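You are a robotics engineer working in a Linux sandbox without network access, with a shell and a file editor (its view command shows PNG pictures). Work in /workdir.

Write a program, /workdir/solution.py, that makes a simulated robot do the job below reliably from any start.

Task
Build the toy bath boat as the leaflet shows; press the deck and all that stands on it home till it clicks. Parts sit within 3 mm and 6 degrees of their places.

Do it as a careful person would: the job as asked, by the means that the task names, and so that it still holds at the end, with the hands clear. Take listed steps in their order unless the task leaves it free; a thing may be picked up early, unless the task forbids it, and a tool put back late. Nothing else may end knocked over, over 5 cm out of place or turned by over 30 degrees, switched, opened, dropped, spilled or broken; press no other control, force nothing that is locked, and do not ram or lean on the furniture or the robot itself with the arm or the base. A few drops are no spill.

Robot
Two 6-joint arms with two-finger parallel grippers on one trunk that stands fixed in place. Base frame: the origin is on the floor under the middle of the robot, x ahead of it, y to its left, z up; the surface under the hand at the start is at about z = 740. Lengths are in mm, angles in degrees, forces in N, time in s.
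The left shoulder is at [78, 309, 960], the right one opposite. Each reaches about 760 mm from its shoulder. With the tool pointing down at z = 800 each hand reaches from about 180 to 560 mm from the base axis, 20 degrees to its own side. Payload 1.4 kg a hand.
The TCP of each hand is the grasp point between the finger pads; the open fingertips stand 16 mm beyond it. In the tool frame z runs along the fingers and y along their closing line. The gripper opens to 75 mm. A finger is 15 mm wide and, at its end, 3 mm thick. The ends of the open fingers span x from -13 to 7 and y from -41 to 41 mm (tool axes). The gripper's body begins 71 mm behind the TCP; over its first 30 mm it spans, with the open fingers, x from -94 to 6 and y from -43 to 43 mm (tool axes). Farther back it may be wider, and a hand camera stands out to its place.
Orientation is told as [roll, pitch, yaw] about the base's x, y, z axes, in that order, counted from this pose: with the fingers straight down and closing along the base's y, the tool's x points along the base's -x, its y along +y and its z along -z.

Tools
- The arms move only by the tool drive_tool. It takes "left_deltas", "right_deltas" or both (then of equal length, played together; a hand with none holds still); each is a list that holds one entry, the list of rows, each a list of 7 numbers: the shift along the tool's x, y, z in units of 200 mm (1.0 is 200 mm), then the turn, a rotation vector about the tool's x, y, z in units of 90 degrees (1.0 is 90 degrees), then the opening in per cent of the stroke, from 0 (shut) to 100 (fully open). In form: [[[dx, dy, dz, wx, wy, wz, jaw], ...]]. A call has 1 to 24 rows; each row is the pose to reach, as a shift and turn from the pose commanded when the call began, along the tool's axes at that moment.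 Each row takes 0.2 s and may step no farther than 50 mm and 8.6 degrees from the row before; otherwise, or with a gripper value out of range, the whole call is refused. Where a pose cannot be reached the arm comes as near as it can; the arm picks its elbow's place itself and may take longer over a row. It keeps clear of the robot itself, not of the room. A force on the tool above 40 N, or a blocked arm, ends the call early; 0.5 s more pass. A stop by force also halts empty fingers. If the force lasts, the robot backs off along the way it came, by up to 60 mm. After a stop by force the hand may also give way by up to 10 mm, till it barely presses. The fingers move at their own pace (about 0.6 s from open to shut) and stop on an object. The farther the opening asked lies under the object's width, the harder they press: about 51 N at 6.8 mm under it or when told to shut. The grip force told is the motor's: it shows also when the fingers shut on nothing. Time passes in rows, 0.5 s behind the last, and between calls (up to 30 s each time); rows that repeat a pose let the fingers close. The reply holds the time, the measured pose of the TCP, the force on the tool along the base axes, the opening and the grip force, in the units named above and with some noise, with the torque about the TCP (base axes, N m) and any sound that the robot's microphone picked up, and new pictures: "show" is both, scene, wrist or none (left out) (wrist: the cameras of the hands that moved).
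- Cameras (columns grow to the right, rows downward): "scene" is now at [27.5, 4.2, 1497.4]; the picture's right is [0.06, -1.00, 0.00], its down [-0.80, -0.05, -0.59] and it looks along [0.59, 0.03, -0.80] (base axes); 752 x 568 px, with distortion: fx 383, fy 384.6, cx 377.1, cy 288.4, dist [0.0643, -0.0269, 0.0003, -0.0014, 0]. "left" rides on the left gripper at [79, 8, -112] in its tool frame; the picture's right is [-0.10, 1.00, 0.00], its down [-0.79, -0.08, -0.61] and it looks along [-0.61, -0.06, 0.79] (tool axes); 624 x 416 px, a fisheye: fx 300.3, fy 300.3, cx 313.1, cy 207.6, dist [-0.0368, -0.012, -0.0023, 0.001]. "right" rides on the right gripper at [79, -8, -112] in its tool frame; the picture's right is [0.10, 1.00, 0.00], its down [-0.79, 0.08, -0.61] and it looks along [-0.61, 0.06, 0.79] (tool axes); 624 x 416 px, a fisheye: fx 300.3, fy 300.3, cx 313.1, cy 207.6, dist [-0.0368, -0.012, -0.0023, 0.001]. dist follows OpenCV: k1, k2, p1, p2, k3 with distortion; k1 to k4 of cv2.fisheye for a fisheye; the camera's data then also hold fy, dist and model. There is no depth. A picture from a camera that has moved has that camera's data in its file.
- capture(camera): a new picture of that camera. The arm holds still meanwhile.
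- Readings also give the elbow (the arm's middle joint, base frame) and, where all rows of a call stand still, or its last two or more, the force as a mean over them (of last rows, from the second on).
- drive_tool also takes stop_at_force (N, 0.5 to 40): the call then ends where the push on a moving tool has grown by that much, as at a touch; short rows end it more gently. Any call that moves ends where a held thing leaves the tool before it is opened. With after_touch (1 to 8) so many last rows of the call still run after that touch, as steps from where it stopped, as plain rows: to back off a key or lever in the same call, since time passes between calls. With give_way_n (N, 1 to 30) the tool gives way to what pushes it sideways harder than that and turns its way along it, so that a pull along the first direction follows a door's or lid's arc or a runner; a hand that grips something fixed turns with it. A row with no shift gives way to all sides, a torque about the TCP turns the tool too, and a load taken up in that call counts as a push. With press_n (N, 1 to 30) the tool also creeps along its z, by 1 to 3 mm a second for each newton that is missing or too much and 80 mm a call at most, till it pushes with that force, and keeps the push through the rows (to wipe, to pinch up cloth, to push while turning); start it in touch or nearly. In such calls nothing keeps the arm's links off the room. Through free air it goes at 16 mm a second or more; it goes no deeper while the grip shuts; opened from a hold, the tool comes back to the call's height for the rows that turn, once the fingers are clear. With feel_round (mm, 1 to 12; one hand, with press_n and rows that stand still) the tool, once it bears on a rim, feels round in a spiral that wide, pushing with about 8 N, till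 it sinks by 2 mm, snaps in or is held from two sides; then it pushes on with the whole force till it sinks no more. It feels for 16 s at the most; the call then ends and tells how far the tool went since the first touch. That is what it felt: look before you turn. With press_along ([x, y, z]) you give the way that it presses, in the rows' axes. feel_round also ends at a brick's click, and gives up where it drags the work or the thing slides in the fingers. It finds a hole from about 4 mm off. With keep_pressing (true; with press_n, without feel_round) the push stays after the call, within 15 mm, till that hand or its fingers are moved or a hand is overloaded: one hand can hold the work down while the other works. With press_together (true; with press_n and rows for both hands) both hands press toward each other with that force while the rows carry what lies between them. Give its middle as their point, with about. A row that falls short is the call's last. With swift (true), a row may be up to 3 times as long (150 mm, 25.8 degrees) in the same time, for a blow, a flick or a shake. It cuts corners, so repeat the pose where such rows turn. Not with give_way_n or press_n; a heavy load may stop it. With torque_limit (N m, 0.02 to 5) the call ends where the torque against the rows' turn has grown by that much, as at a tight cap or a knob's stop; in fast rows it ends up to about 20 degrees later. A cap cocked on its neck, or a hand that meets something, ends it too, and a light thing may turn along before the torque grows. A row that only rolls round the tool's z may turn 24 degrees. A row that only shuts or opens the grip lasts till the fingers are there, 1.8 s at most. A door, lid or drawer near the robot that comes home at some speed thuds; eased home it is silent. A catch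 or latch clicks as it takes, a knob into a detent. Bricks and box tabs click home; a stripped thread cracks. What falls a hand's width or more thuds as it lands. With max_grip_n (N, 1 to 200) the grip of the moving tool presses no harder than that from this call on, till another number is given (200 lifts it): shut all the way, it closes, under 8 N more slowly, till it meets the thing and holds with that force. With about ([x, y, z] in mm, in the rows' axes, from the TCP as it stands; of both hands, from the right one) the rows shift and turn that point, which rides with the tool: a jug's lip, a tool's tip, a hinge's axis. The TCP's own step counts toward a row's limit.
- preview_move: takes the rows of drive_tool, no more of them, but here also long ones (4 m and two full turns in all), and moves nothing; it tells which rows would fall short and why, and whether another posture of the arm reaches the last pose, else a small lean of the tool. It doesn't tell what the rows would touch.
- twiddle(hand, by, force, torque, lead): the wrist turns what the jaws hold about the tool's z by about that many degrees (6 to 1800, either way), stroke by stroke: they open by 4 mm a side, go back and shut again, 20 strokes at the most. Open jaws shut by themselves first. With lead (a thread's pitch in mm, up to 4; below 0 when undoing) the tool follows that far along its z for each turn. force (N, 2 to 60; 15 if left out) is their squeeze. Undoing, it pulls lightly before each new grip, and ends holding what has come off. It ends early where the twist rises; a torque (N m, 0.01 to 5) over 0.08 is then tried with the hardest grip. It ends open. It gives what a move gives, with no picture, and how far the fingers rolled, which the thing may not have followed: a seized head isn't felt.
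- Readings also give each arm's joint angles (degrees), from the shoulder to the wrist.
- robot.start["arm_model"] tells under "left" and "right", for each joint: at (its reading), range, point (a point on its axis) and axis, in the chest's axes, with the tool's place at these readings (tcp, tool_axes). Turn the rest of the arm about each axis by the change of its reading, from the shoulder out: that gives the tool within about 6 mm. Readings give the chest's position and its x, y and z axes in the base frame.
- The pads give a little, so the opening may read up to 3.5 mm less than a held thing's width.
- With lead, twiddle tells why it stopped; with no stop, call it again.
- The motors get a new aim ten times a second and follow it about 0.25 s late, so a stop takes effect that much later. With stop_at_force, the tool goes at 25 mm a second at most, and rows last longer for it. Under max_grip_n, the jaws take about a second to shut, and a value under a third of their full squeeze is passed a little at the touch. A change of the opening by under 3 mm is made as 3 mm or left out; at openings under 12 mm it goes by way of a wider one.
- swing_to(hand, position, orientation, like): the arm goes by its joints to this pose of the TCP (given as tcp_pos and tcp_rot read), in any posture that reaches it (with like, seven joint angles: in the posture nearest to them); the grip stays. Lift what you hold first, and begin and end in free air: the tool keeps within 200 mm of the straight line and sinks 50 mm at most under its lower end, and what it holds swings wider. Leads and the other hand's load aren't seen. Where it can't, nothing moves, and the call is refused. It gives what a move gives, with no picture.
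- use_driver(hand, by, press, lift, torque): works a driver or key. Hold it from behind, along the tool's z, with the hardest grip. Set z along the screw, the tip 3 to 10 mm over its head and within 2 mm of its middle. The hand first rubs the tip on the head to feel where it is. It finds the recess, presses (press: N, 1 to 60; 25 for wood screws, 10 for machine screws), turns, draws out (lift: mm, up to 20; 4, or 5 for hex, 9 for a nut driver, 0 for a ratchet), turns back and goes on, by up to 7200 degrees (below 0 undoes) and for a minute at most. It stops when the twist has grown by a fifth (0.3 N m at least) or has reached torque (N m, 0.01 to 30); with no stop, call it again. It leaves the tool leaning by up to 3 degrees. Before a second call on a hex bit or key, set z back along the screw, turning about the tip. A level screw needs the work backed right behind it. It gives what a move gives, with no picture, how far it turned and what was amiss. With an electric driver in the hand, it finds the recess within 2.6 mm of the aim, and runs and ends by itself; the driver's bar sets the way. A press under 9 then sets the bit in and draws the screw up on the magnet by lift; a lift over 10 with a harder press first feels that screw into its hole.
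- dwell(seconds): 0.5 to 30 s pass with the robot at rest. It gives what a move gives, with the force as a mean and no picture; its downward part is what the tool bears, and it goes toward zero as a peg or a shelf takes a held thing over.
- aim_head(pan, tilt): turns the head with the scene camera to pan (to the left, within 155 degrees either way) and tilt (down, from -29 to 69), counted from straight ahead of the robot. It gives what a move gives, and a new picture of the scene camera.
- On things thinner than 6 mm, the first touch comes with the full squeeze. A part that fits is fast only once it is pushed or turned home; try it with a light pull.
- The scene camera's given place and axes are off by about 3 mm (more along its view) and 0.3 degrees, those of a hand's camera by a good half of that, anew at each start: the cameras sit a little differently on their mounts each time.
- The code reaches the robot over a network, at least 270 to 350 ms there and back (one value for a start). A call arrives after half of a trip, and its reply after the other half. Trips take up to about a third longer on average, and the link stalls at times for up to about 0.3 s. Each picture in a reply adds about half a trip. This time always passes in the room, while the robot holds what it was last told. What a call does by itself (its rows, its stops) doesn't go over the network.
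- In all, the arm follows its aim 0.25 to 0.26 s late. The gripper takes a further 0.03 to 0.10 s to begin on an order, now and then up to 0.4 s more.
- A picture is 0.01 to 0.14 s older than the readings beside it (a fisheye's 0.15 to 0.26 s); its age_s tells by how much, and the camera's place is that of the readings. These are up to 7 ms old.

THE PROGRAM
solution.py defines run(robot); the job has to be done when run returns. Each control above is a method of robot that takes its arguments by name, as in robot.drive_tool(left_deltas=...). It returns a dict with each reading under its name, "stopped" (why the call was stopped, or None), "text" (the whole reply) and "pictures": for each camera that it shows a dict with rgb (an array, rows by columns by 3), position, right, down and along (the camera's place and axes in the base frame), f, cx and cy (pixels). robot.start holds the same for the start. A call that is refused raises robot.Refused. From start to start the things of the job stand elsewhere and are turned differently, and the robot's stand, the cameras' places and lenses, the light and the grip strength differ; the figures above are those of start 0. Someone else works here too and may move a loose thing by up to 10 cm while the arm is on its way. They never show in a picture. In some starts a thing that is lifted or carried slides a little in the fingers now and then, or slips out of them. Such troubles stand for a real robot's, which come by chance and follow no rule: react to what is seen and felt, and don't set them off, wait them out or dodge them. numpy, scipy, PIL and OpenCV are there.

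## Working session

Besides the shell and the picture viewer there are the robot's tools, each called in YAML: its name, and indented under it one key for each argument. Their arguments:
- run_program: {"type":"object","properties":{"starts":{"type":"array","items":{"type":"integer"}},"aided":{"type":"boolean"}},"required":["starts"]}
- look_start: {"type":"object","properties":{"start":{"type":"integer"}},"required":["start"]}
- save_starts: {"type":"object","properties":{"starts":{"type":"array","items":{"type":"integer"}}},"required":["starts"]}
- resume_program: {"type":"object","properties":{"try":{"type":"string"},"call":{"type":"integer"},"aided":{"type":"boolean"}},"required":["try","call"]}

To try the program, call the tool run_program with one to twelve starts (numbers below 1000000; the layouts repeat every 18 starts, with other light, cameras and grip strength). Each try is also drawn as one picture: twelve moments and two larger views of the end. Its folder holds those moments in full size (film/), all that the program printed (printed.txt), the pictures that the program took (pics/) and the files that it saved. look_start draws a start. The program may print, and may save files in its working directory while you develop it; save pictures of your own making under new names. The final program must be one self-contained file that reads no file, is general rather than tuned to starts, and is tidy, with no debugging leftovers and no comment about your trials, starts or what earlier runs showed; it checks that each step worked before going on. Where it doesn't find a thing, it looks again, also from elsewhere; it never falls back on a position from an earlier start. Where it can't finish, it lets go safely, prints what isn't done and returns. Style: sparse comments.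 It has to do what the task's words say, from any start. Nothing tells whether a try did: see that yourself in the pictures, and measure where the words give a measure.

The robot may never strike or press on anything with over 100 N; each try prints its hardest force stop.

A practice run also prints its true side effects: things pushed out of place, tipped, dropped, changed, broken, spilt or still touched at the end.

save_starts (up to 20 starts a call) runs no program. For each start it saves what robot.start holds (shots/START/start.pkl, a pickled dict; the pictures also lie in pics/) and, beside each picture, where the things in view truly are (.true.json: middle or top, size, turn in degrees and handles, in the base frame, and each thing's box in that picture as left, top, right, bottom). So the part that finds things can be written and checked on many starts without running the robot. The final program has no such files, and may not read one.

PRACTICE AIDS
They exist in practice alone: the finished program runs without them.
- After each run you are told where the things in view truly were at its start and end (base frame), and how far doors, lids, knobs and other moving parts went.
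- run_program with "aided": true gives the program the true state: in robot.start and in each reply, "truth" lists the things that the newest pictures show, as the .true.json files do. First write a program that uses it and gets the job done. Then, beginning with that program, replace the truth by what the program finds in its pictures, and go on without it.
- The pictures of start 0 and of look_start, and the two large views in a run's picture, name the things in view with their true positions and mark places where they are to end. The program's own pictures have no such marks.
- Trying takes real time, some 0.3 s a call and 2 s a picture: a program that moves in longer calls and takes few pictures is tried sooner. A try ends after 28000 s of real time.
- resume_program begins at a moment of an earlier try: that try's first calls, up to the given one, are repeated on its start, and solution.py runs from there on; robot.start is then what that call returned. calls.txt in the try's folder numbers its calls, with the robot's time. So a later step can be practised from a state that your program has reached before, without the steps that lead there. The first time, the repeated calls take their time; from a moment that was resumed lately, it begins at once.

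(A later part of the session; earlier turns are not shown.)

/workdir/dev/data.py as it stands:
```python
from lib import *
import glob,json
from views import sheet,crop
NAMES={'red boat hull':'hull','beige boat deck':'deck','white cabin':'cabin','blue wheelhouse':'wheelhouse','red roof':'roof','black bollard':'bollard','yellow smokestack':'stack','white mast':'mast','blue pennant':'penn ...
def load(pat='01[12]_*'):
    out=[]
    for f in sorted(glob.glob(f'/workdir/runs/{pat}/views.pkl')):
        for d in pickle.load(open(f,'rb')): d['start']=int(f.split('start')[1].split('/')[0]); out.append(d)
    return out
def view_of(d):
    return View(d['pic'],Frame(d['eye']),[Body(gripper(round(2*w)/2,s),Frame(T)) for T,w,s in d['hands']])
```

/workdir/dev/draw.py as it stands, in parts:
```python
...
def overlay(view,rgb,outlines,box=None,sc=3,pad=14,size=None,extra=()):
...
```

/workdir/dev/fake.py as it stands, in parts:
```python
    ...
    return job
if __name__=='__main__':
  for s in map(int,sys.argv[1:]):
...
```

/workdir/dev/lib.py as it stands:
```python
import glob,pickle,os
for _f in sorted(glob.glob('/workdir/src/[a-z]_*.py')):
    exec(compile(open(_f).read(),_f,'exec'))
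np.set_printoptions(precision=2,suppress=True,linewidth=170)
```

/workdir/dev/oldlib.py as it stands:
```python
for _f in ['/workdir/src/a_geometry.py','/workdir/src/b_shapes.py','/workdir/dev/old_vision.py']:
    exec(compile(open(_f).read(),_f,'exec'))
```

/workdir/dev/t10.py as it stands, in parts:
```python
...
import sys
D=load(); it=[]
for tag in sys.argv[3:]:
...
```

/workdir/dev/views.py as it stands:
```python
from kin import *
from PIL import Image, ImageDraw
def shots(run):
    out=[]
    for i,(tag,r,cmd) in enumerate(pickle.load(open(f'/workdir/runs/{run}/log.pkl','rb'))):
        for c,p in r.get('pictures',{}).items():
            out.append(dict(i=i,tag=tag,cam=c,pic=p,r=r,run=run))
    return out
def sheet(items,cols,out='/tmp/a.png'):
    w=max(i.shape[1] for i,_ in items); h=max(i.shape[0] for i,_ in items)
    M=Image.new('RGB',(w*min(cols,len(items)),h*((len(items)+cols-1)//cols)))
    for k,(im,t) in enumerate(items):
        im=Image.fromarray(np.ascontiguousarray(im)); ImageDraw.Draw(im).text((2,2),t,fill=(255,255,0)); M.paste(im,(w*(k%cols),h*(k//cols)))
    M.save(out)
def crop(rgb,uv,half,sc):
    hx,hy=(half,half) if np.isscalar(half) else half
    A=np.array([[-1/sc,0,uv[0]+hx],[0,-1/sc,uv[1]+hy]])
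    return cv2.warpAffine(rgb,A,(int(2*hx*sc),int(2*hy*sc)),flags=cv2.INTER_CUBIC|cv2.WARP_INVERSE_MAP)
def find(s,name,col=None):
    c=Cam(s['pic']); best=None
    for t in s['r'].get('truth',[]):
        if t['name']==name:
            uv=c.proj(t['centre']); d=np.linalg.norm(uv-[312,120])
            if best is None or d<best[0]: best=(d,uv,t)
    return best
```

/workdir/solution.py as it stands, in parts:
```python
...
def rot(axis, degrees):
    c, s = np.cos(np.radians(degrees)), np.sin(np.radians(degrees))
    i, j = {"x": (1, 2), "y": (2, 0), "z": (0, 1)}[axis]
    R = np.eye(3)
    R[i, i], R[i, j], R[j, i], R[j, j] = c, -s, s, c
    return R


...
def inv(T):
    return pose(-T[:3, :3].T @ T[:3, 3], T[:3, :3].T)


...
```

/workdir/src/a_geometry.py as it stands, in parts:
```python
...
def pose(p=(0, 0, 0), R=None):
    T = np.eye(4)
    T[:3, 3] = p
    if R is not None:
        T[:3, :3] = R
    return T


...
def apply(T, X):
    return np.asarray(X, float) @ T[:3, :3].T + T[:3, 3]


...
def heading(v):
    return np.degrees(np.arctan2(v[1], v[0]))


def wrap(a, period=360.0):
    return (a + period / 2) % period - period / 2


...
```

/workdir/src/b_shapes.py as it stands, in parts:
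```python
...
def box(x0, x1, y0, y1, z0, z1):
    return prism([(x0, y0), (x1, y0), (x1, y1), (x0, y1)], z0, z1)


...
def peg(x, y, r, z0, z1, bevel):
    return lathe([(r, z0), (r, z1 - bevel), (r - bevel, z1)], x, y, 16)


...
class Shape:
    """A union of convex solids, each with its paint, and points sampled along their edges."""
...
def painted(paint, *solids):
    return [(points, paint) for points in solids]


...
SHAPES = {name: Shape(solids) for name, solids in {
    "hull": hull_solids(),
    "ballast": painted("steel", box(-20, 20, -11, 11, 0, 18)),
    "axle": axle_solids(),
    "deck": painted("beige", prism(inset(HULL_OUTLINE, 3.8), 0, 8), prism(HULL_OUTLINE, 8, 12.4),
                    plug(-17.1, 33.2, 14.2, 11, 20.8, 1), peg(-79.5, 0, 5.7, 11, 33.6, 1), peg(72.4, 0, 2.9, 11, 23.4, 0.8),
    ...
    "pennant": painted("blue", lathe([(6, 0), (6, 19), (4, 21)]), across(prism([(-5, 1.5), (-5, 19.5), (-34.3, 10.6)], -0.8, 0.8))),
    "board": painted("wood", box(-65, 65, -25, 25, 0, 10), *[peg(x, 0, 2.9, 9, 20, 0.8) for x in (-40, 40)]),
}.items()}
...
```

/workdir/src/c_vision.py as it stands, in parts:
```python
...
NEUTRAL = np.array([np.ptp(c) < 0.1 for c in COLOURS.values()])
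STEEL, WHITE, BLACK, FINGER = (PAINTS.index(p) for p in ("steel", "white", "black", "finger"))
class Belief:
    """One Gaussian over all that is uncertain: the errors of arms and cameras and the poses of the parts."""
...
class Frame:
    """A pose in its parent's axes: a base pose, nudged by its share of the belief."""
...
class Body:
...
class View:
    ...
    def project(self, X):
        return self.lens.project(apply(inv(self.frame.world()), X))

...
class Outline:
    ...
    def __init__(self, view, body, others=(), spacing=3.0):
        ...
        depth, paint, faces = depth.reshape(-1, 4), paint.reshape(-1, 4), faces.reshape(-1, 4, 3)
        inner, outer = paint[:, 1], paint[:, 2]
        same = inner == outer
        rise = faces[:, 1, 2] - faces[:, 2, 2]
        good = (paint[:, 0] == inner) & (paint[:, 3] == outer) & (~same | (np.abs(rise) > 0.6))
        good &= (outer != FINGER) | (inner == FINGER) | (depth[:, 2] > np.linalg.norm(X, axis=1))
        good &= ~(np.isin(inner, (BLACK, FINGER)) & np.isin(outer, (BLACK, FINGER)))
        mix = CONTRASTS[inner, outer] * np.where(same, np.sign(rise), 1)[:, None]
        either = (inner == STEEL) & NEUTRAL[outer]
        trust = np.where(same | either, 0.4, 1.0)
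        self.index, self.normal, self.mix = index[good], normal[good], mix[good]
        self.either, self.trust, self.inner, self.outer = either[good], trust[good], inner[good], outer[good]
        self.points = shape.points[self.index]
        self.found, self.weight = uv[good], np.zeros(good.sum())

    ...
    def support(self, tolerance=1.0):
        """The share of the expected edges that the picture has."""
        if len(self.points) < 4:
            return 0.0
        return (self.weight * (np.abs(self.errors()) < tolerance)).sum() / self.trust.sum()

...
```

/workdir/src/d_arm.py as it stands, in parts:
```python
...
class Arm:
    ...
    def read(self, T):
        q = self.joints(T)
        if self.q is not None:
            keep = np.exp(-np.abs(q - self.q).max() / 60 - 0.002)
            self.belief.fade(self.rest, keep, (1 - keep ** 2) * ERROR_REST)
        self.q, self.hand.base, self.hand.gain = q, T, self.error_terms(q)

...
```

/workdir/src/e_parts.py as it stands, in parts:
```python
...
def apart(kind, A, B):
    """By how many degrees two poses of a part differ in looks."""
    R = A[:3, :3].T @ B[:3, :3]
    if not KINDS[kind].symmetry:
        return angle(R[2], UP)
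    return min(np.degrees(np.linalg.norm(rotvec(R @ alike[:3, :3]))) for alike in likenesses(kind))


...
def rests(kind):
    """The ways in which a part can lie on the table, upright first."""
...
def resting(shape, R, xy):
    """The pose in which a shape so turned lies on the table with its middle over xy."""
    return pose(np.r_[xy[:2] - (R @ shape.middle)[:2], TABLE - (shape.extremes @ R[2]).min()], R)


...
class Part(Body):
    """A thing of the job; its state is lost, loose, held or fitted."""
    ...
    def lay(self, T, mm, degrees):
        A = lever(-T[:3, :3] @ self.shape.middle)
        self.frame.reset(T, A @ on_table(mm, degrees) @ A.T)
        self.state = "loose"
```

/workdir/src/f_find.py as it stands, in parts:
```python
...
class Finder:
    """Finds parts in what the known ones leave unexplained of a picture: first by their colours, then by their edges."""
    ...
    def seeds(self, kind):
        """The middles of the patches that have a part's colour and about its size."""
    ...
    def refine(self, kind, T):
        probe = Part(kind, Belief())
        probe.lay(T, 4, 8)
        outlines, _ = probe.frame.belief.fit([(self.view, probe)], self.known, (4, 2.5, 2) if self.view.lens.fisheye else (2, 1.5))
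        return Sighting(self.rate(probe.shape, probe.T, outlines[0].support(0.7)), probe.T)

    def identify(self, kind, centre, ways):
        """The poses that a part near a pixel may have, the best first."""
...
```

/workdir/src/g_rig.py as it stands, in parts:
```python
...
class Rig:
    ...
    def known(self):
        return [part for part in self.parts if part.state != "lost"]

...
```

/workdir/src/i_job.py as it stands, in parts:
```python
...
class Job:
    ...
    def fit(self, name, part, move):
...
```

```bash
cd /workdir/dev && cat > t12.py <<'E'
from data import *
import sys,time
from draw import overlay
def truth_pose(t):
    n=NAMES[t['name']]; shape=SHAPES[n]
    R=rot('z',t['yaw']) if t['tilt']==0 else rot('z',t['yaw']+180)@rot('y',-90) if n!='pennant' else rot('z',t['yaw'])@rot('x',90)@rot('z',10)
    T=resting(shape,R,np.array(t['centre']))
    if n=='mast': T[2,3]+=10
    return T
def err(d,kind,T):
    m=apply(T,SHAPES[kind].middle); ts=[t for t in d['truth'] if NAMES.get(t['name'])==kind.replace('board','mast')]
    if not ts: return 'notruth'
    t=min(ts,key=lambda t:np.linalg.norm(t['centre']-m)); TT=truth_pose(t)
    if kind=='board': return f"mast at {apply(inv(T),t['centre'])[:2].round(1)} dyaw {wrap(heading(T[:3,0])-t['yaw'],180):.0f}"
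    return f"{np.linalg.norm(t['centre']-m):.1f}mm {apart(kind,T,TT):.0f}deg"
ORDER=['hull','deck','board','cabin','axle','wheelhouse','roof','stack','ring','pennant','beacon','bollard','ballast']
if __name__=='__main__':
  for d in [d for d in load() if d['tag']=='scene']:
    v=view_of(d); known=[]; t0=time.time(); print('==',d['start'])
    for kind in ORDER:
        f=Finder(v,known); ways=rests(kind) if kind in('stack','wheelhouse','pennant') else rests(kind)[:1]
        S=[]
        for c in f.seeds(kind)[:6]:
            s=f.identify(kind,c,ways)
            if s: f.refine(kind,s[0].T); S.append((s[0],getattr(f,'terms',None)))
        S.sort(key=lambda s:-s[0].score); n=2 if kind in('ring','bollard','stack') else 1
        print(f'  {kind:10s}',' | '.join(f'{s.score:.2f} {np.round(t,1)} {err(d,kind,s.T)}' for s,t in S[:n]),' || ',[f'{s.score:.2f}' for s,t in S[n:]])
        for s,t in S[:n]: known.append(Body(SHAPES[kind],Frame(s.T)))
        if kind=='board':
            for t in d['truth']:
                if t['name']=='white mast': known.append(Body(SHAPES['mast'],Frame(truth_pose(t))))
    print(time.time()-t0)
E
python t12.py 2>&1 | head -64
```

```text
== 0
  hull       0.75 [0.7 0.9 1. ] 0.9mm 1deg  ||  []
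  deck       0.97 [1. 1. 1.] 0.6mm 0deg  ||  ['0.47', '0.00']
  board      0.51 [0.5 0.9 0.8] mast at [34.8 -1.9] dyaw -0  ||  ['0.00']
  cabin      0.64 [0.7 0.7 1. ] 0.3mm 1deg  ||  ['0.36', '0.20', '0.09', '0.00']
  axle       0.61 [0.6 0.7 1. ] 0.2mm 0deg  ||  ['0.61']
  wheelhouse 0.82 [0.9 0.9 1. ] 0.6mm 180deg  ||  []
  roof       0.93 [0.9 0.8 1. ] 1.1mm 2deg  ||  []
  stack      0.81 [0.8 0.7 1. ] 0.8mm 1deg | 0.71 [0.8 0.8 1. ] 0.9mm 1deg  ||  []
  ring       0.93 [0.9 0.9 1. ] 0.5mm 0deg | 0.91 [0.9 0.9 1. ] 0.8mm 0deg  ||  ['0.04', '0.02']
  pennant    1.00 [1.  0.7 1. ] 1.3mm 4deg  ||  []
  beacon     0.91 [1.  0.5 1. ] 0.9mm 0deg  ||  []
  bollard    1.00 [1.  0.7 1. ] 0.7mm 0deg | 1.00 [1.  0.7 1. ] 0.8mm 0deg  ||  ['0.01', '0.00']
  ballast    0.49 [0.6 0.4 1. ] 0.9mm 2deg  ||  ['0.40', '0.24', '0.17', '0.08', '0.06']
10.044927597045898
== 1
  hull       0.79 [0.8 0.9 1. ] 0.7mm 0deg  ||  []
  deck       0.95 [0.9 1.  1. ] 0.7mm 0deg  ||  ['0.95', '0.54', '0.38', '0.00']
  board      0.52 [0.5 0.9 0.9] mast at [35.7 -1.8] dyaw -0  ||  ['0.51', '0.01']
  cabin      0.79 [0.8 0.8 1. ] 1.1mm 1deg  ||  ['0.07', '0.00']
  axle       0.61 [0.6 0.7 1. ] 0.5mm 1deg  ||  ['0.60']
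  wheelhouse 0.89 [0.9 0.8 1. ] 1.1mm 180deg  ||  []
  roof       1.00 [1.  0.8 1. ] 1.3mm 1deg  ||  []
  stack      0.76 [0.7 0.7 1. ] 1.4mm 2deg | 0.63 [0.8 0.5 1. ] 1.6mm 3deg  ||  []
  ring       0.72 [0.7 0.9 1. ] 1.1mm 0deg | 0.71 [0.8 0.9 1. ] 1.0mm 0deg  ||  ['0.01', '0.00']
  pennant    0.96 [0.9 0.8 1. ] 0.3mm 2deg  ||  []
  beacon     0.88 [1.  0.5 1. ] 0.9mm 0deg  ||  []
  bollard    1.00 [1.  0.6 1. ] 0.7mm 0deg | 1.00 [1.  0.7 1. ] 0.1mm 0deg  ||  ['0.20', '0.00', '0.00']
  ballast    0.63 [0.8 0.5 1. ] 2.2mm 2deg  ||  ['0.14', '0.00', '0.00', '0.00']
9.379696369171143
== 2
  hull       0.84 [0.8 0.9 1. ] 0.9mm 0deg  ||  []
  deck       0.96 [1. 1. 1.] 1.0mm 0deg  ||  ['0.96', '0.42', '0.41', '0.00']
  board      0.52 [0.5 0.9 0.8] mast at [44.7 -2.1] dyaw 0  ||  ['0.00', '0.00']
  cabin      0.86 [0.9 0.9 1. ] 0.9mm 1deg  ||  ['0.10', '0.00']
  axle       0.68 [0.7 0.7 0.9] 0.3mm 0deg  ||  ['0.67']
  wheelhouse 0.91 [0.9 0.8 1. ] 0.8mm 180deg  ||  []
  roof       0.84 [0.9 0.8 1. ] 1.1mm 4deg  ||  []
  stack      0.70 [0.7 0.7 0.9] 5.0mm 1deg | 0.62 [0.7 0.6 1. ] 0.3mm 0deg  ||  []
  ring       0.80 [0.8 0.9 1. ] 0.9mm 0deg | 0.75 [0.7 0.9 1. ] 0.9mm 0deg  ||  ['0.05', '0.00']
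  pennant    1.00 [1.  0.7 1. ] 1.4mm 4deg  ||  []
  beacon     0.92 [1.  0.5 1. ] 0.4mm 0deg  ||  []
  bollard    1.00 [1.  0.7 1. ] 0.3mm 0deg | 1.00 [0.9 0.6 1. ] 0.8mm 0deg  ||  ['0.37', '0.03', '0.00']
  ballast    0.54 [0.6 0.4 1. ] 1.2mm 5deg  ||  ['0.13', '0.00', '0.00', '0.00']
8.521179676055908
== 3
  hull       0.78 [0.8 0.9 1. ] 0.9mm 0deg  ||  []
  deck       0.96 [1. 1. 1.] 0.6mm 0deg  ||  ['0.96', '0.40', '0.01']
  board      0.54 [0.5 0.9 0.8] mast at [35.2 -2. ] dyaw 0  ||  ['0.01']
  cabin      0.57 [0.6 0.8 1. ] 1.0mm 180deg  ||  ['0.05', '0.01', '0.00', '0.00']
  axle       0.72 [0.7 0.6 1. ] 0.5mm 1deg  ||  ['0.72']
  wheelhouse 0.78 [0.8 0.8 1. ] 6.2mm 90deg  ||  ['0.10']
  roof       0.94 [0.9 0.8 1. ] 1.9mm 1deg  ||  []
  stack      0.70 [0.8 0.5 1. ] 0.3mm 2deg | 0.62 [0.7 0.6 1. ] 1.2mm 2deg  ||  []
  ring       0.83 [0.8 0.9 1. ] 0.9mm 0deg | 0.78 [0.8 0.9 1. ] 0.7mm 0deg  ||  ['0.00', '0.00']
  pennant    0.98 [1.  0.8 1. ] 0.4mm 1deg  ||  []
  beacon     0.93 [1.  0.5 1. ] 0.8mm 0deg  ||  []
  bollard    1.00 [1.  0.7 1. ] 1.0mm 0deg | 1.00 [1.  0.7 1. ] 0.7mm 0deg  ||  ['0.00', '0.00']
  ballast    0.63 [0.7 0.5 1. ] 1.3mm 3deg  ||  ['0.35', '0.25', '0.07', '0.06', '0.00']
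9.740060091018677
== 5
  hull       0.76 [0.8 0.9 1. ] 0.9mm 1deg  ||  ['0.38']
  deck       0.98 [1. 1. 1.] 0.3mm 0deg  ||  ['0.50', '0.39', '0.39', '0.00']
  board      0.58 [0.6 0.9 0.9] mast at [44.3 -1.4] dyaw 1  ||  []
```

```bash
cd /workdir/dev && cat > t13.py <<'E'
from t12 import *
D=[d for d in load() if d['tag']=='mast']; V=[view_of(d) for d in D]
def ev(a,b,h,px=40,ph=20,pr=2.9,show=False):
    SHAPES['board']=Shape(painted("wood", box(-a,a,-b,b,0,h), *[peg(x,0,pr,9,ph,0.8) for x in (-px,px)])); tot=[]; it=[]
    for d,v in zip(D,V):
        t=[t for t in d['truth'] if t['name']=='white mast'][0]; M=truth_pose(t); R=rot('z',t['yaw'])
        p=Part('board',Belief()); p.lay(pose(np.r_[M[:2,3],740]+R@[40,0,0],R),3,3); m=Body(SHAPES['mast'],Frame(M))
        o,_=p.frame.belief.fit([(v,p)],[m],(8,5,3,2)); tot.append(o[0].support(.6))
        if show: it.append((overlay(v,d['pic']['rgb'],o,size=(470,260)),str(apply(inv(p.T),M[:3,3]).round(1))))
    if show: sheet(it,4)
    return np.mean(tot)
for a in (68,70,72): print(a,[round(ev(a,b,10),2) for b in (22,23,24,25,26)])
ev(70,25,10,show=True)
E
python t13.py
```

```text
68 [np.float64(0.37), np.float64(0.38), np.float64(0.39), np.float64(0.41), np.float64(0.43)]
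70 [np.float64(0.45), np.float64(0.46), np.float64(0.47), np.float64(0.5), np.float64(0.52)]
72 [np.float64(0.37), np.float64(0.38), np.float64(0.39), np.float64(0.4), np.float64(0.42)]
```

View /tmp/a.png

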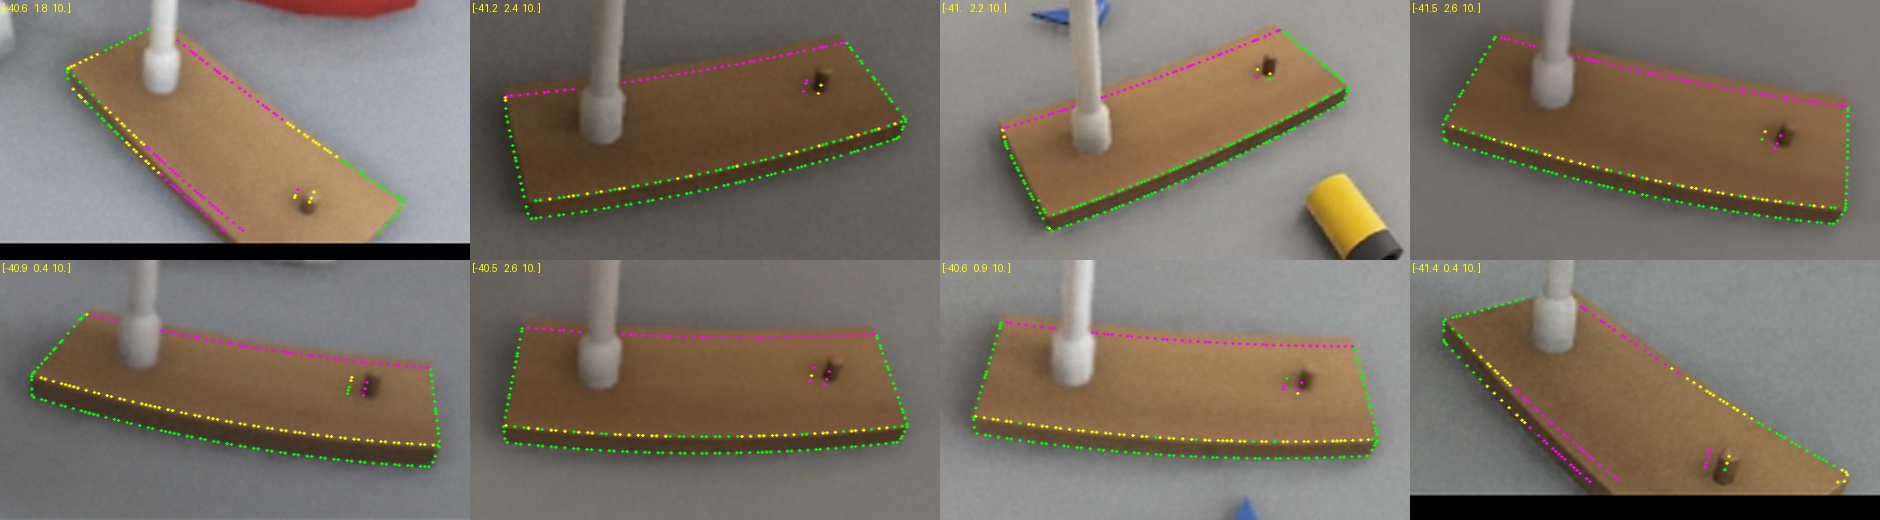

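```bash
cd /workdir/dev && sed -i '$d' t13.py && sed -i '$d' t13.py && cat >> t13.py <<'E'
for a in (69.5,70,70.5): print(a,[round(float(ev(a,b,10,42)),2) for b in (27,27.5,28,28.5)])
print([round(float(ev(70,27.5,h,42)),2) for h in (9,9.5,10.5)])
ev(70,27.5,10,42,show=True)
E
python t13.py
```

```text
69.5 [0.6, 0.8, 0.83, 0.54]
70 [0.67, 0.85, 0.88, 0.59]
70.5 [0.62, 0.79, 0.83, 0.52]
[0.71, 0.88, 0.83]
```

View /tmp/a.png

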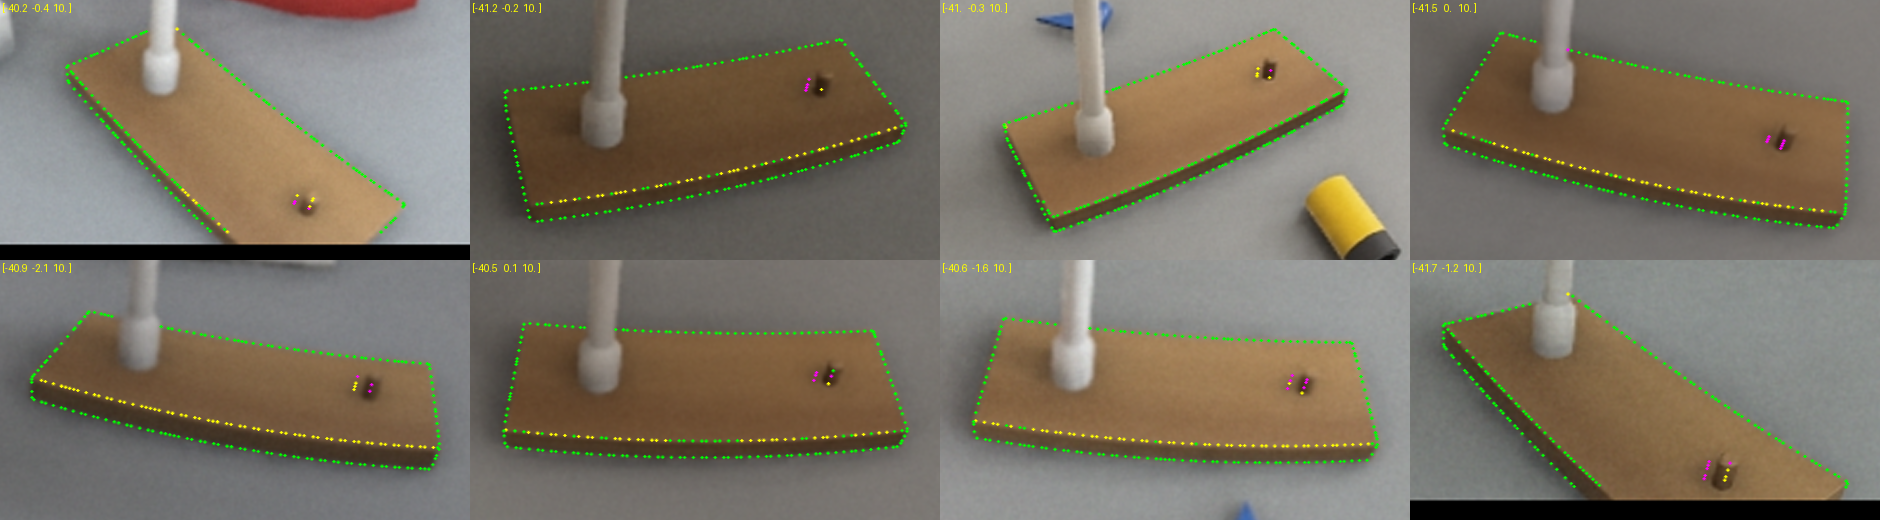

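```bash
cd /workdir && python - <<'E'
p='/workdir/src/b_shapes.py'; s=open(p).read()
s=s.replace('box(-65, 65, -25, 25, 0, 10), *[peg(x, 0, 2.9, 9, 20, 0.8) for x in (-40, 40)])','box(-70, 70, -27.8, 27.8, 0, 9.8), *[peg(x, 0, 2.9, 9, 20, 0.8) for x in (-43, 43)])')
open(p,'w').write(s)
p='/workdir/src/c_vision.py'; s=open(p).read()
s=s.replace("either = (inner == STEEL) & NEUTRAL[outer]","either = ((inner == STEEL) | (inner == WHITE) & (faces[:, 1, 2] < 0.6) & (outer == 0)) & NEUTRAL[outer]")
open(p,'w').write(s)
E
cd dev && cat > t14.py <<'E'
from t12 import *
D=load()
for kind in sys.argv[1:]:
  print('==',kind)
  for d in [d for d in D if d['tag']==kind]:
    v=view_of(d); t0=time.time()
    own=min([p for p in d['parts'] if p[0]==kind],key=lambda p:np.linalg.norm(v.project(p[1][:3,3])-[312,130]))
    f=Finder(v,[Body(SHAPES[p[0]],Frame(p[1])) for p in d['parts'] if p is not own])
    ways=rests(kind) if kind in('stack','wheelhouse','pennant') or ALL else rests(kind)[:1]
    c=v.project(apply(own[1],SHAPES[kind].middle)); seeds=f.seeds(kind)
    near=min(seeds,key=lambda s:np.linalg.norm(s-c)) if seeds else None
    S=f.identify(kind,near,ways) if seeds else []
    if S: f.refine(kind,S[0].T)
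    print(f"  {d['start']} seed {len(seeds)} {np.linalg.norm(near-c) if seeds else -1:.0f}px {np.round(f.terms,2) if S else ''}",' | '.join(f'{s.score:.2f} {err(d,kind,s.T)}' for s in S[:4]),f' {time.time()-t0:.1f}s')
E
sed -i 's/^D=load()/D=load(); ALL=os.environ.get("ALL")/' t14.py
python t14.py pennant cabin wheelhouse ballast & python t14.py hull deck axle > /tmp/o2.txt; wait; cat /tmp/o2.txt
```

```text
== pennant
  0 seed 1 7px [0.97 0.87 0.99] 0.94 2.4mm 2deg | 0.80 2.7mm 179deg | 0.62 4.9mm 179deg | 0.40 11.1mm 38deg  1.4s
  1 seed 1 9px [0.86 0.93 1.  ] 0.86 0.5mm 1deg | 0.58 1.1mm 179deg | 0.52 8.7mm 91deg | 0.48 9.0mm 90deg  0.8s
  1 seed 1 9px [0.98 0.95 0.99] 0.98 0.8mm 1deg | 0.82 0.8mm 180deg  0.9s
== hull
  0 seed 1 17px [0.74 0.95 0.9 ] 0.74 1.4mm 0deg | 0.21 15.1mm 180deg  1.2s
  1 seed 1 6px [0.87 0.98 0.85] 0.87 0.5mm 0deg | 0.24 20.3mm 180deg  0.6s
  2 seed 1 6px [0.75 0.95 0.75] 0.73 0.6mm 0deg | 0.20 17.2mm 180deg  0.5s
  3 seed 1 6px [0.88 0.95 0.83] 0.87 1.6mm 0deg | 0.27 22.6mm 179deg  0.6s
  5 seed 1 18px [0.77 0.95 0.67] 0.68 2.4mm 0deg | 0.23 14.5mm 179deg | 0.20 16.6mm 179deg  1.4s
  6 seed 1 20px [0.91 0.96 0.89] 0.92 0.9mm 0deg | 0.34 17.8mm 180deg  0.5s
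  7 seed 1 21px [0.71 0.97 0.79] 0.69 0.7mm 0deg | 0.21 28.9mm 180deg  0.4s
  8 seed 1 7px [0.87 0.98 0.88] 0.86 0.2mm 0deg | 0.18 13.2mm 180deg  0.5s
== deck
  0 seed 2 23px [0.96 1.   0.9 ] 0.96 1.4mm 0deg | 0.37 17.9mm 180deg  0.4s
  1 seed 1 20px [0.96 0.98 0.94] 0.96 1.6mm 0deg | 0.44 17.0mm 180deg  0.4s
  2 seed 3 13px [0.97 1.   0.92] 0.97 0.7mm 1deg | 0.38 16.2mm 179deg  0.4s
  3 seed 3 21px [0.97 0.99 0.92] 0.97 0.5mm 0deg | 0.42 17.6mm 180deg  0.4s
  5 seed 2 8px [0.96 1.   0.9 ] 0.96 1.2mm 0deg | 0.43 25.2mm 180deg  0.4s
  6 seed 2 13px [0.94 0.99 0.91] 0.96 0.8mm 1deg | 0.42 23.9mm 180deg  0.4s
  7 seed 2 17px [0.94 1.   0.88] 0.93 1.0mm 1deg | 0.34 23.6mm 179deg  0.3s
  8 seed 2 17px [0.9  0.99 0.84] 0.90 1.2mm 0deg | 0.29 15.4mm 180deg  0.4s
== axle
  0 seed 2 49px [0.73 0.72 0.88] 0.73 1.6mm 0deg  0.3s
  1 seed 2 38px [0.73 0.83 0.93] 0.73 1.5mm 0deg  0.4s
  2 seed 2 47px [0.8  0.81 0.93] 0.80 1.6mm 0deg  0.3s
  3 seed 2 45px [0.67 0.73 0.91] 0.68 1.7mm 0deg  0.4s
  5 seed 2 49px [0.68 0.66 0.87] 0.68 3.3mm 0deg  0.4s
  6 seed 2 31px [0.68 0.81 0.84] 0.68 2.0mm 0deg  0.4s
  7 seed 1 9px [0.69 0.9  0.95] 0.69 2.8mm 0deg  0.4s
  8 seed 2 39px [0.68 0.78 0.84] 0.68 1.8mm 0deg  0.4sTraceback (most recent call last):
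  File "/workdir/dev/t14.py", line 14, in <module>
    print(f"  {d['start']} seed {len(seeds)} {np.linalg.norm(near-c) if seeds else -1:.0f}px {np.round(f.terms,2) if S else ''}",' | '.join(f'{s.score:.2f} {err(d,kind,s.T)}' for s in S[:4]),f' {time.time()-t0:.1f}s')
                                                                                                       ^^^^^^^
AttributeError: 'Finder' object has no attribute 'terms'
```

```bash
cd /workdir/dev && sed -i 's/np.round(f.terms,2) if S/np.round(getattr(f,"terms",0),2) if S/' t14.py
python t14.py pennant cabin wheelhouse ballast > /tmp/o1.txt & ALL=1 python t14.py stack ring beacon bollard roof > /tmp/o2.txt; wait; cat /tmp/o1.txt /tmp/o2.txt | cut -c1-130
```

```text
== pennant
  0 seed 1 7px [0.97 0.87 0.99] 0.94 2.4mm 2deg | 0.80 2.7mm 179deg | 0.62 4.9mm 179deg | 0.40 11.1mm 38deg  0.9s
  1 seed 1 9px [0.86 0.93 1.  ] 0.86 0.5mm 1deg | 0.58 1.1mm 179deg | 0.52 8.7mm 91deg | 0.48 9.0mm 90deg  0.9s
  1 seed 1 9px [0.98 0.95 0.99] 0.98 0.8mm 1deg | 0.82 0.8mm 180deg  0.6s
  2 seed 1 6px 0 0.00 2.1mm 179deg | 0.00 1.6mm 2deg | 0.00 2.2mm 5deg | 0.00 3.0mm 178deg  1.5s
  3 seed 1 10px [0.96 0.95 0.99] 0.96 1.1mm 1deg | 0.61 1.3mm 179deg | 0.56 8.1mm 90deg | 0.56 8.4mm 91deg  0.8s
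  3 seed 1 10px [0.88 0.91 0.93] 0.89 1.3mm 2deg | 0.68 1.3mm 179deg  1.2s
  5 seed 1 8px [0.96 0.97 0.98] 0.96 1.9mm 1deg | 0.87 1.8mm 180deg  0.9s
  5 seed 1 5px [0.97 0.93 0.96] 0.97 2.9mm 1deg | 0.81 3.2mm 180deg | 0.63 30.4mm 161deg | 0.31 8.0mm 166deg  1.2s
  6 seed 1 9px [0.97 0.94 1.  ] 0.97 1.8mm 1deg | 0.71 1.8mm 180deg | 0.41 21.6mm 175deg  1.3s
  6 seed 1 6px [0.82 0.86 0.98] 0.85 2.5mm 1deg | 0.72 2.9mm 180deg | 0.54 6.9mm 174deg | 0.54 6.9mm 32deg  1.1s
  7 seed 1 8px [0.92 0.94 0.99] 0.93 1.7mm 1deg | 0.86 1.6mm 180deg | 0.70 19.2mm 93deg | 0.64 19.2mm 93deg  0.8s
  7 seed 1 4px [0.93 0.85 1.  ] 0.90 2.5mm 2deg | 0.76 2.5mm 180deg | 0.55 2.6mm 9deg | 0.47 3.5mm 177deg  1.2s
  8 seed 1 8px [1.   0.97 0.99] 1.00 0.4mm 1deg | 0.77 0.2mm 180deg  0.6s
  8 seed 1 10px [1.   0.96 0.99] 1.00 0.9mm 1deg | 0.84 0.8mm 180deg  1.2s
== cabin
  0 seed 4 9px [0.86 0.73 0.98] 0.86 0.3mm 0deg | 0.79 0.4mm 180deg  1.2s
  1 seed 3 21px [ 0.14  0.84 -0.25] 0.02 154.0mm 85deg | 0.01 102.3mm 93deg | 0.00 169.4mm 81deg | 0.00 102.5mm 70deg  1.3s
  2 seed 5 9px [0.82 0.63 0.7 ] 0.76 0.8mm 0deg | 0.73 0.8mm 180deg  0.6s
  2 seed 3 13px [0.81 0.37 0.91] 0.62 1.4mm 0deg | 0.42 1.5mm 180deg  0.6s
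  3 seed 4 4px [0.93 0.86 0.98] 0.93 0.8mm 0deg | 0.92 0.8mm 180deg  1.3s
  3 seed 3 8px [0.84 0.7  0.97] 0.84 0.4mm 0deg | 0.63 0.4mm 180deg | 0.18 0.9mm 46deg | 0.18 5.3mm 18deg  1.3s
  5 seed 2 6px [0.88 0.86 0.98] 0.89 1.1mm 0deg | 0.86 1.1mm 180deg  1.2s
  5 seed 3 15px [0.76 0.39 0.94] 0.60 1.2mm 0deg | 0.37 1.1mm 180deg | 0.07 14.8mm 40deg | 0.06 11.9mm 150deg  1.7s
  6 seed 3 3px [0.82 0.58 0.98] 0.80 1.2mm 0deg | 0.75 1.2mm 180deg  1.5s
  6 seed 5 1px [1.   0.96 0.94] 1.00 1.3mm 180deg | 1.00 1.3mm 0deg  0.8s
  7 seed 3 2px [0.95 0.86 0.98] 0.95 0.8mm 0deg | 0.94 0.8mm 180deg  0.8s
  7 seed 1 1px [1.   0.96 0.95] 1.00 1.0mm 180deg | 1.00 1.0mm 0deg  1.3s
  8 seed 7 1px [0.92 0.91 0.98] 0.92 1.2mm 180deg | 0.92 1.2mm 0deg  1.0s
  8 seed 4 2px [0.84 0.71 0.99] 0.84 1.2mm 0deg | 0.56 1.2mm 180deg | 0.18 1.4mm 131deg | 0.17 1.5mm 49deg  2.0s
== wheelhouse
  0 seed 1 4px [0.86 0.93 1.  ] 0.87 0.8mm 0deg | 0.77 4.6mm 180deg | 0.75 0.6mm 180deg | 0.74 8.8mm 90deg  1.5s
  1 seed 1 3px [0.92 0.95 0.99] 0.91 1.7mm 0deg | 0.88 1.7mm 180deg | 0.34 8.7mm 90deg | 0.33 7.0mm 180deg  1.6s
  2 seed 1 6px [0.9  0.86 0.59] 0.73 1.1mm 1deg | 0.71 0.9mm 180deg | 0.71 1.1mm 1deg | 0.69 1.0mm 180deg  1.7s
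  3 seed 1 4px [0.85 0.93 1.  ] 0.83 0.3mm 0deg | 0.80 0.3mm 180deg | 0.46 6.6mm 90deg | 0.33 8.3mm 179deg  2.3s
  5 seed 1 3px [0.79 0.93 0.97] 0.79 2.2mm 0deg | 0.68 2.3mm 180deg | 0.40 7.3mm 90deg | 0.31 7.7mm 90deg  1.7s
  6 seed 1 4px [0.84 0.94 1.  ] 0.84 0.4mm 1deg | 0.81 0.4mm 180deg | 0.48 3.9mm 179deg | 0.48 8.8mm 90deg  1.3s
  7 seed 1 4px [0.89 0.91 1.  ] 0.88 1.1mm 0deg | 0.84 1.2mm 180deg | 0.64 8.0mm 90deg | 0.60 3.6mm 180deg  1.9s
  8 seed 1 3px [0.9  0.94 1.  ] 0.91 0.9mm 0deg | 0.88 1.0mm 180deg | 0.51 8.3mm 90deg | 0.34 7.9mm 90deg  2.4s
== ballast
  0 seed 5 18px [0.62 0.56 0.97] 0.59 3.4mm 0deg | 0.22 8.0mm 20deg | 0.08 8.1mm 53deg  0.4s
  1 seed 6 14px [0.61 0.61 1.  ] 0.61 2.1mm 0deg  0.8s
  2 seed 8 71px [0.17 0.61 1.  ] 0.27 81.2mm 61deg | 0.12 81.6mm 84deg | 0.05 51.9mm 14deg | 0.03 49.9mm 45deg  1.1s
  3 seed 6 10px [0.68 0.49 1.  ] 0.60 1.9mm 0deg  0.4s
  5 seed 11 6px [0.66 0.45 1.  ] 0.57 1.5mm 0deg  0.9s
  6 seed 4 12px [0.46 0.69 1.  ] 0.45 0.5mm 0deg | 0.23 9.1mm 81deg | 0.14 10.7mm 43deg | 0.11 9.1mm 65deg  0.5s
  7 seed 8 17px [0.63 0.35 1.  ] 0.48 1.8mm 0deg | 0.11 2.5mm 21deg  0.4s
  8 seed 5 11px [0.61 0.62 1.  ] 0.61 1.1mm 0deg  0.4s
== stack
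  0 seed 1 7px [0.61 0.87 0.92] 0.56 1.4mm 2deg  0.7s
  0 seed 2 10px [0.58 0.89 0.91] 0.58 0.7mm 1deg  0.3s
  1 seed 6 6px [0.77 0.87 0.89] 0.78 0.5mm 0deg  0.5s
  1 seed 1 6px [0.75 0.85 0.91] 0.72 1.4mm 1deg  0.7s
  2 seed 4 10px [0.66 0.88 0.63] 0.56 0.6mm 1deg  0.5s
  2 seed 3 6px [0.66 0.81 0.91] 0.61 1.5mm 0deg | 0.27 11.8mm 179deg  0.4s
  3 seed 2 6px [0.64 0.86 0.96] 0.65 1.5mm 0deg  0.4s
  3 seed 6 5px [0.73 0.83 0.88] 0.73 1.0mm 1deg | 0.71 1.0mm 1deg  0.4s
  5 seed 2 7px [0.44 0.88 0.9 ] 0.45 0.8mm 0deg  0.5s
  5 seed 2 6px [0.58 0.82 0.97] 0.56 1.8mm 0deg  0.3s
  6 seed 6 5px [0.71 0.85 0.76] 0.68 1.1mm 1deg  0.3s
  6 seed 4 6px [0.69 0.87 0.77] 0.67 1.0mm 0deg  0.3s
  7 seed 3 7px [0.77 0.68 0.95] 0.74 1.8mm 1deg  0.4s
  7 seed 4 8px [0.47 0.91 0.89] 0.48 0.2mm 1deg  0.4s
  8 seed 3 11px [0.66 0.89 0.97] 0.69 1.1mm 0deg  1.0s
  8 seed 2 9px [0.6  0.86 0.97] 0.59 1.4mm 1deg  1.0s
== ring
  0 seed 1 1px [0.95 0.96 0.97] 0.99 0.9mm 0deg  1.1s
  0 seed 2 1px [0.91 0.98 0.77] 0.86 2.2mm 0deg | 0.34 16.2mm 90deg | 0.29 16.3mm 90deg | 0.26 15.0mm 90deg  1.3s
  1 seed 1 0px [0.97 0.97 0.97] 0.95 1.1mm 0deg  0.5s
  1 seed 1 1px [0.98 0.98 0.96] 0.99 2.3mm 0deg  0.4s
  2 seed 1 0px [0.89 0.98 0.92] 0.87 0.6mm 0deg  0.7s
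  2 seed 1 1px [0.88 0.99 0.76] 0.85 2.2mm 0deg | 0.31 14.7mm 90deg | 0.25 15.0mm 90deg | 0.22 16.2mm 90deg  0.7s
  3 seed 3 0px [0.98 0.97 0.96] 0.98 1.6mm 0deg  0.4s
  3 seed 1 1px [0.84 0.98 0.8 ] 0.85 2.5mm 0deg | 0.33 14.9mm 90deg | 0.33 15.0mm 90deg | 0.21 15.3mm 90deg  1.1s
  5 seed 1 1px [0.99 0.95 0.98] 0.99 1.5mm 0deg  1.0s
  5 seed 2 1px [0.84 0.99 0.73] 0.82 2.4mm 0deg | 0.35 16.5mm 90deg | 0.31 16.4mm 90deg | 0.28 15.7mm 90deg  1.4s
  6 seed 3 0px [1.   0.96 0.98] 1.00 0.5mm 0deg  1.5s
  6 seed 1 1px [0.93 0.99 0.9 ] 0.93 1.1mm 0deg  0.8s
  7 seed 4 1px [0.91 0.99 0.74] 0.89 1.0mm 0deg | 0.29 14.3mm 90deg | 0.29 15.9mm 90deg | 0.20 14.5mm 90deg  1.2s
  7 seed 1 1px [0.99 0.97 0.96] 0.99 1.3mm 0deg  1.1s
  8 seed 1 1px [1.   0.97 0.98] 0.98 1.4mm 0deg  0.6s
  8 seed 2 1px [0.85 0.98 0.76] 0.82 1.6mm 0deg | 0.31 15.3mm 90deg | 0.30 15.3mm 90deg | 0.28 15.4mm 90deg  1.0s
== beacon
  0 seed 1 2px [1.   0.88 1.  ] 1.00 1.0mm 0deg | 0.79 4.3mm 180deg | 0.61 2.1mm 90deg | 0.59 2.2mm 90deg  0.5s
  1 seed 1 2px [1.   0.91 1.  ] 1.00 1.1mm 0deg | 0.80 2.5mm 90deg | 0.77 2.8mm 90deg | 0.72 3.8mm 180deg  0.4s
  2 seed 1 1px [1.   0.85 1.  ] 1.00 1.5mm 0deg | 0.83 2.7mm 90deg | 0.76 2.9mm 90deg | 0.74 3.0mm 90deg  0.6s
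  3 seed 1 2px [1.   0.92 1.  ] 1.00 1.0mm 0deg | 0.74 3.8mm 180deg | 0.67 2.4mm 90deg | 0.66 2.7mm 90deg  0.9s
  5 seed 1 2px [1.   0.87 1.  ] 1.00 0.9mm 0deg | 0.75 4.0mm 180deg | 0.74 2.2mm 90deg | 0.63 2.2mm 90deg  0.7s
  6 seed 1 1px [1.   0.81 1.  ] 0.90 1.7mm 0deg | 0.88 3.9mm 180deg | 0.54 2.5mm 90deg | 0.44 2.3mm 90deg  0.7s
  7 seed 1 2px [1.   0.91 1.  ] 1.00 2.1mm 0deg | 0.82 2.5mm 90deg | 0.82 3.0mm 180deg | 0.77 3.6mm 90deg  0.5s
  8 seed 1 2px [1.   0.87 1.  ] 1.00 0.9mm 0deg | 0.67 4.1mm 90deg | 0.66 5.8mm 180deg | 0.59 2.4mm 90deg  0.5s
== bollard
  0 seed 2 0px [1.   0.91 1.  ] 1.00 1.9mm 0deg | 0.96 2.7mm 84deg | 0.86 2.7mm 84deg | 0.52 1.6mm 180deg  0.8s
  0 seed 2 1px [0.97 0.87 1.  ] 0.94 1.4mm 0deg | 0.79 2.1mm 84deg | 0.70 1.4mm 180deg | 0.35 2.2mm 84deg  1.1s
  1 seed 2 1px [1.   0.92 1.  ] 1.00 1.6mm 0deg | 0.71 2.2mm 84deg | 0.58 1.8mm 180deg | 0.31 1.3mm 84deg  0.7s
  1 seed 5 1px [0.96 0.94 1.  ] 0.96 1.6mm 0deg | 0.76 2.0mm 84deg | 0.67 2.0mm 84deg | 0.60 1.7mm 84deg  0.7s
  2 seed 8 1px [0.96 0.95 1.  ] 0.95 0.9mm 0deg | 0.76 1.8mm 84deg | 0.66 1.8mm 84deg | 0.59 1.7mm 84deg  0.9s
  2 seed 7 1px [1.   0.92 1.  ] 1.00 1.3mm 0deg | 0.73 2.4mm 84deg | 0.71 2.2mm 84deg | 0.57 2.2mm 84deg  0.7s
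  3 seed 6 1px [1.   0.93 1.  ] 1.00 1.4mm 0deg | 0.73 2.2mm 84deg | 0.62 2.2mm 84deg | 0.56 2.2mm 84deg  0.5s
  3 seed 6 1px [0.99 0.95 1.  ] 0.99 1.9mm 0deg | 0.73 2.4mm 84deg | 0.66 2.4mm 84deg | 0.57 1.3mm 180deg  1.0s
  5 seed 3 0px [1.   0.92 1.  ] 1.00 1.3mm 0deg | 0.96 2.6mm 84deg | 0.50 1.0mm 180deg | 0.40 2.9mm 84deg  1.2s
  5 seed 2 0px [0.97 0.91 1.  ] 0.97 1.6mm 0deg | 0.94 2.8mm 84deg | 0.90 2.8mm 84deg | 0.62 1.1mm 180deg  1.2s
  6 seed 3 1px [1.   0.93 1.  ] 1.00 0.9mm 0deg | 0.76 2.1mm 84deg | 0.65 1.8mm 84deg | 0.55 1.9mm 84deg  0.6s
  6 seed 5 2px [0.9  0.95 0.99] 0.90 2.8mm 0deg | 0.66 2.9mm 84deg | 0.57 2.5mm 180deg | 0.55 3.0mm 84deg  0.7s
  7 seed 5 1px [1.   0.92 1.  ] 1.00 1.1mm 0deg | 0.96 2.4mm 84deg | 0.92 2.4mm 84deg | 0.56 0.4mm 180deg  0.8s
  7 seed 4 1px [1.   0.92 1.  ] 1.00 1.6mm 0deg | 0.82 2.7mm 84deg | 0.67 2.5mm 84deg | 0.66 2.6mm 84deg  1.0s
  8 seed 9 1px [0.99 0.96 1.  ] 0.99 1.5mm 0deg | 0.73 2.0mm 84deg | 0.69 2.0mm 84deg | 0.66 1.9mm 84deg  0.5s
  8 seed 7 2px [0.91 0.9  1.  ] 0.91 2.2mm 0deg | 0.72 2.8mm 84deg | 0.71 3.0mm 84deg | 0.59 2.9mm 84deg  0.7s
== roof
  0 seed 1 5px [0.76 0.95 0.99] 0.79 1.2mm 0deg | 0.79 1.2mm 1deg | 0.26 5.5mm 180deg | 0.08 23.8mm 114deg  1.3s
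  1 seed 1 5px [0.98 0.97 0.97] 0.98 1.5mm 0deg | 0.36 5.2mm 180deg | 0.15 23.2mm 91deg | 0.14 15.9mm 91deg  1.0s
  2 seed 3 6px [0.93 0.92 0.98] 0.93 1.5mm 0deg | 0.92 1.5mm 0deg | 0.43 9.3mm 180deg | 0.30 11.1mm 180deg  1.5s
  3 seed 1 7px [0.79 0.93 0.97] 0.80 1.5mm 0deg | 0.25 9.0mm 180deg  0.8s
  5 seed 1 6px [0.97 0.97 0.94] 0.97 1.0mm 0deg | 0.39 23.5mm 90deg | 0.36 23.5mm 90deg | 0.34 16.0mm 90deg  1.7s
  6 seed 1 4px [0.67 0.95 0.99] 0.72 1.8mm 0deg | 0.68 1.8mm 1deg | 0.29 7.9mm 180deg | 0.13 12.3mm 90deg  1.3s
  7 seed 2 5px [0.97 0.96 0.94] 0.96 0.9mm 0deg | 0.46 5.3mm 180deg | 0.45 25.0mm 90deg | 0.35 23.3mm 91deg  1.5s
  8 seed 2 5px [0.83 0.96 0.99] 0.76 1.1mm 1deg | 0.76 1.2mm 0deg | 0.41 4.7mm 180deg | 0.28 18.9mm 119deg  0.7s
```

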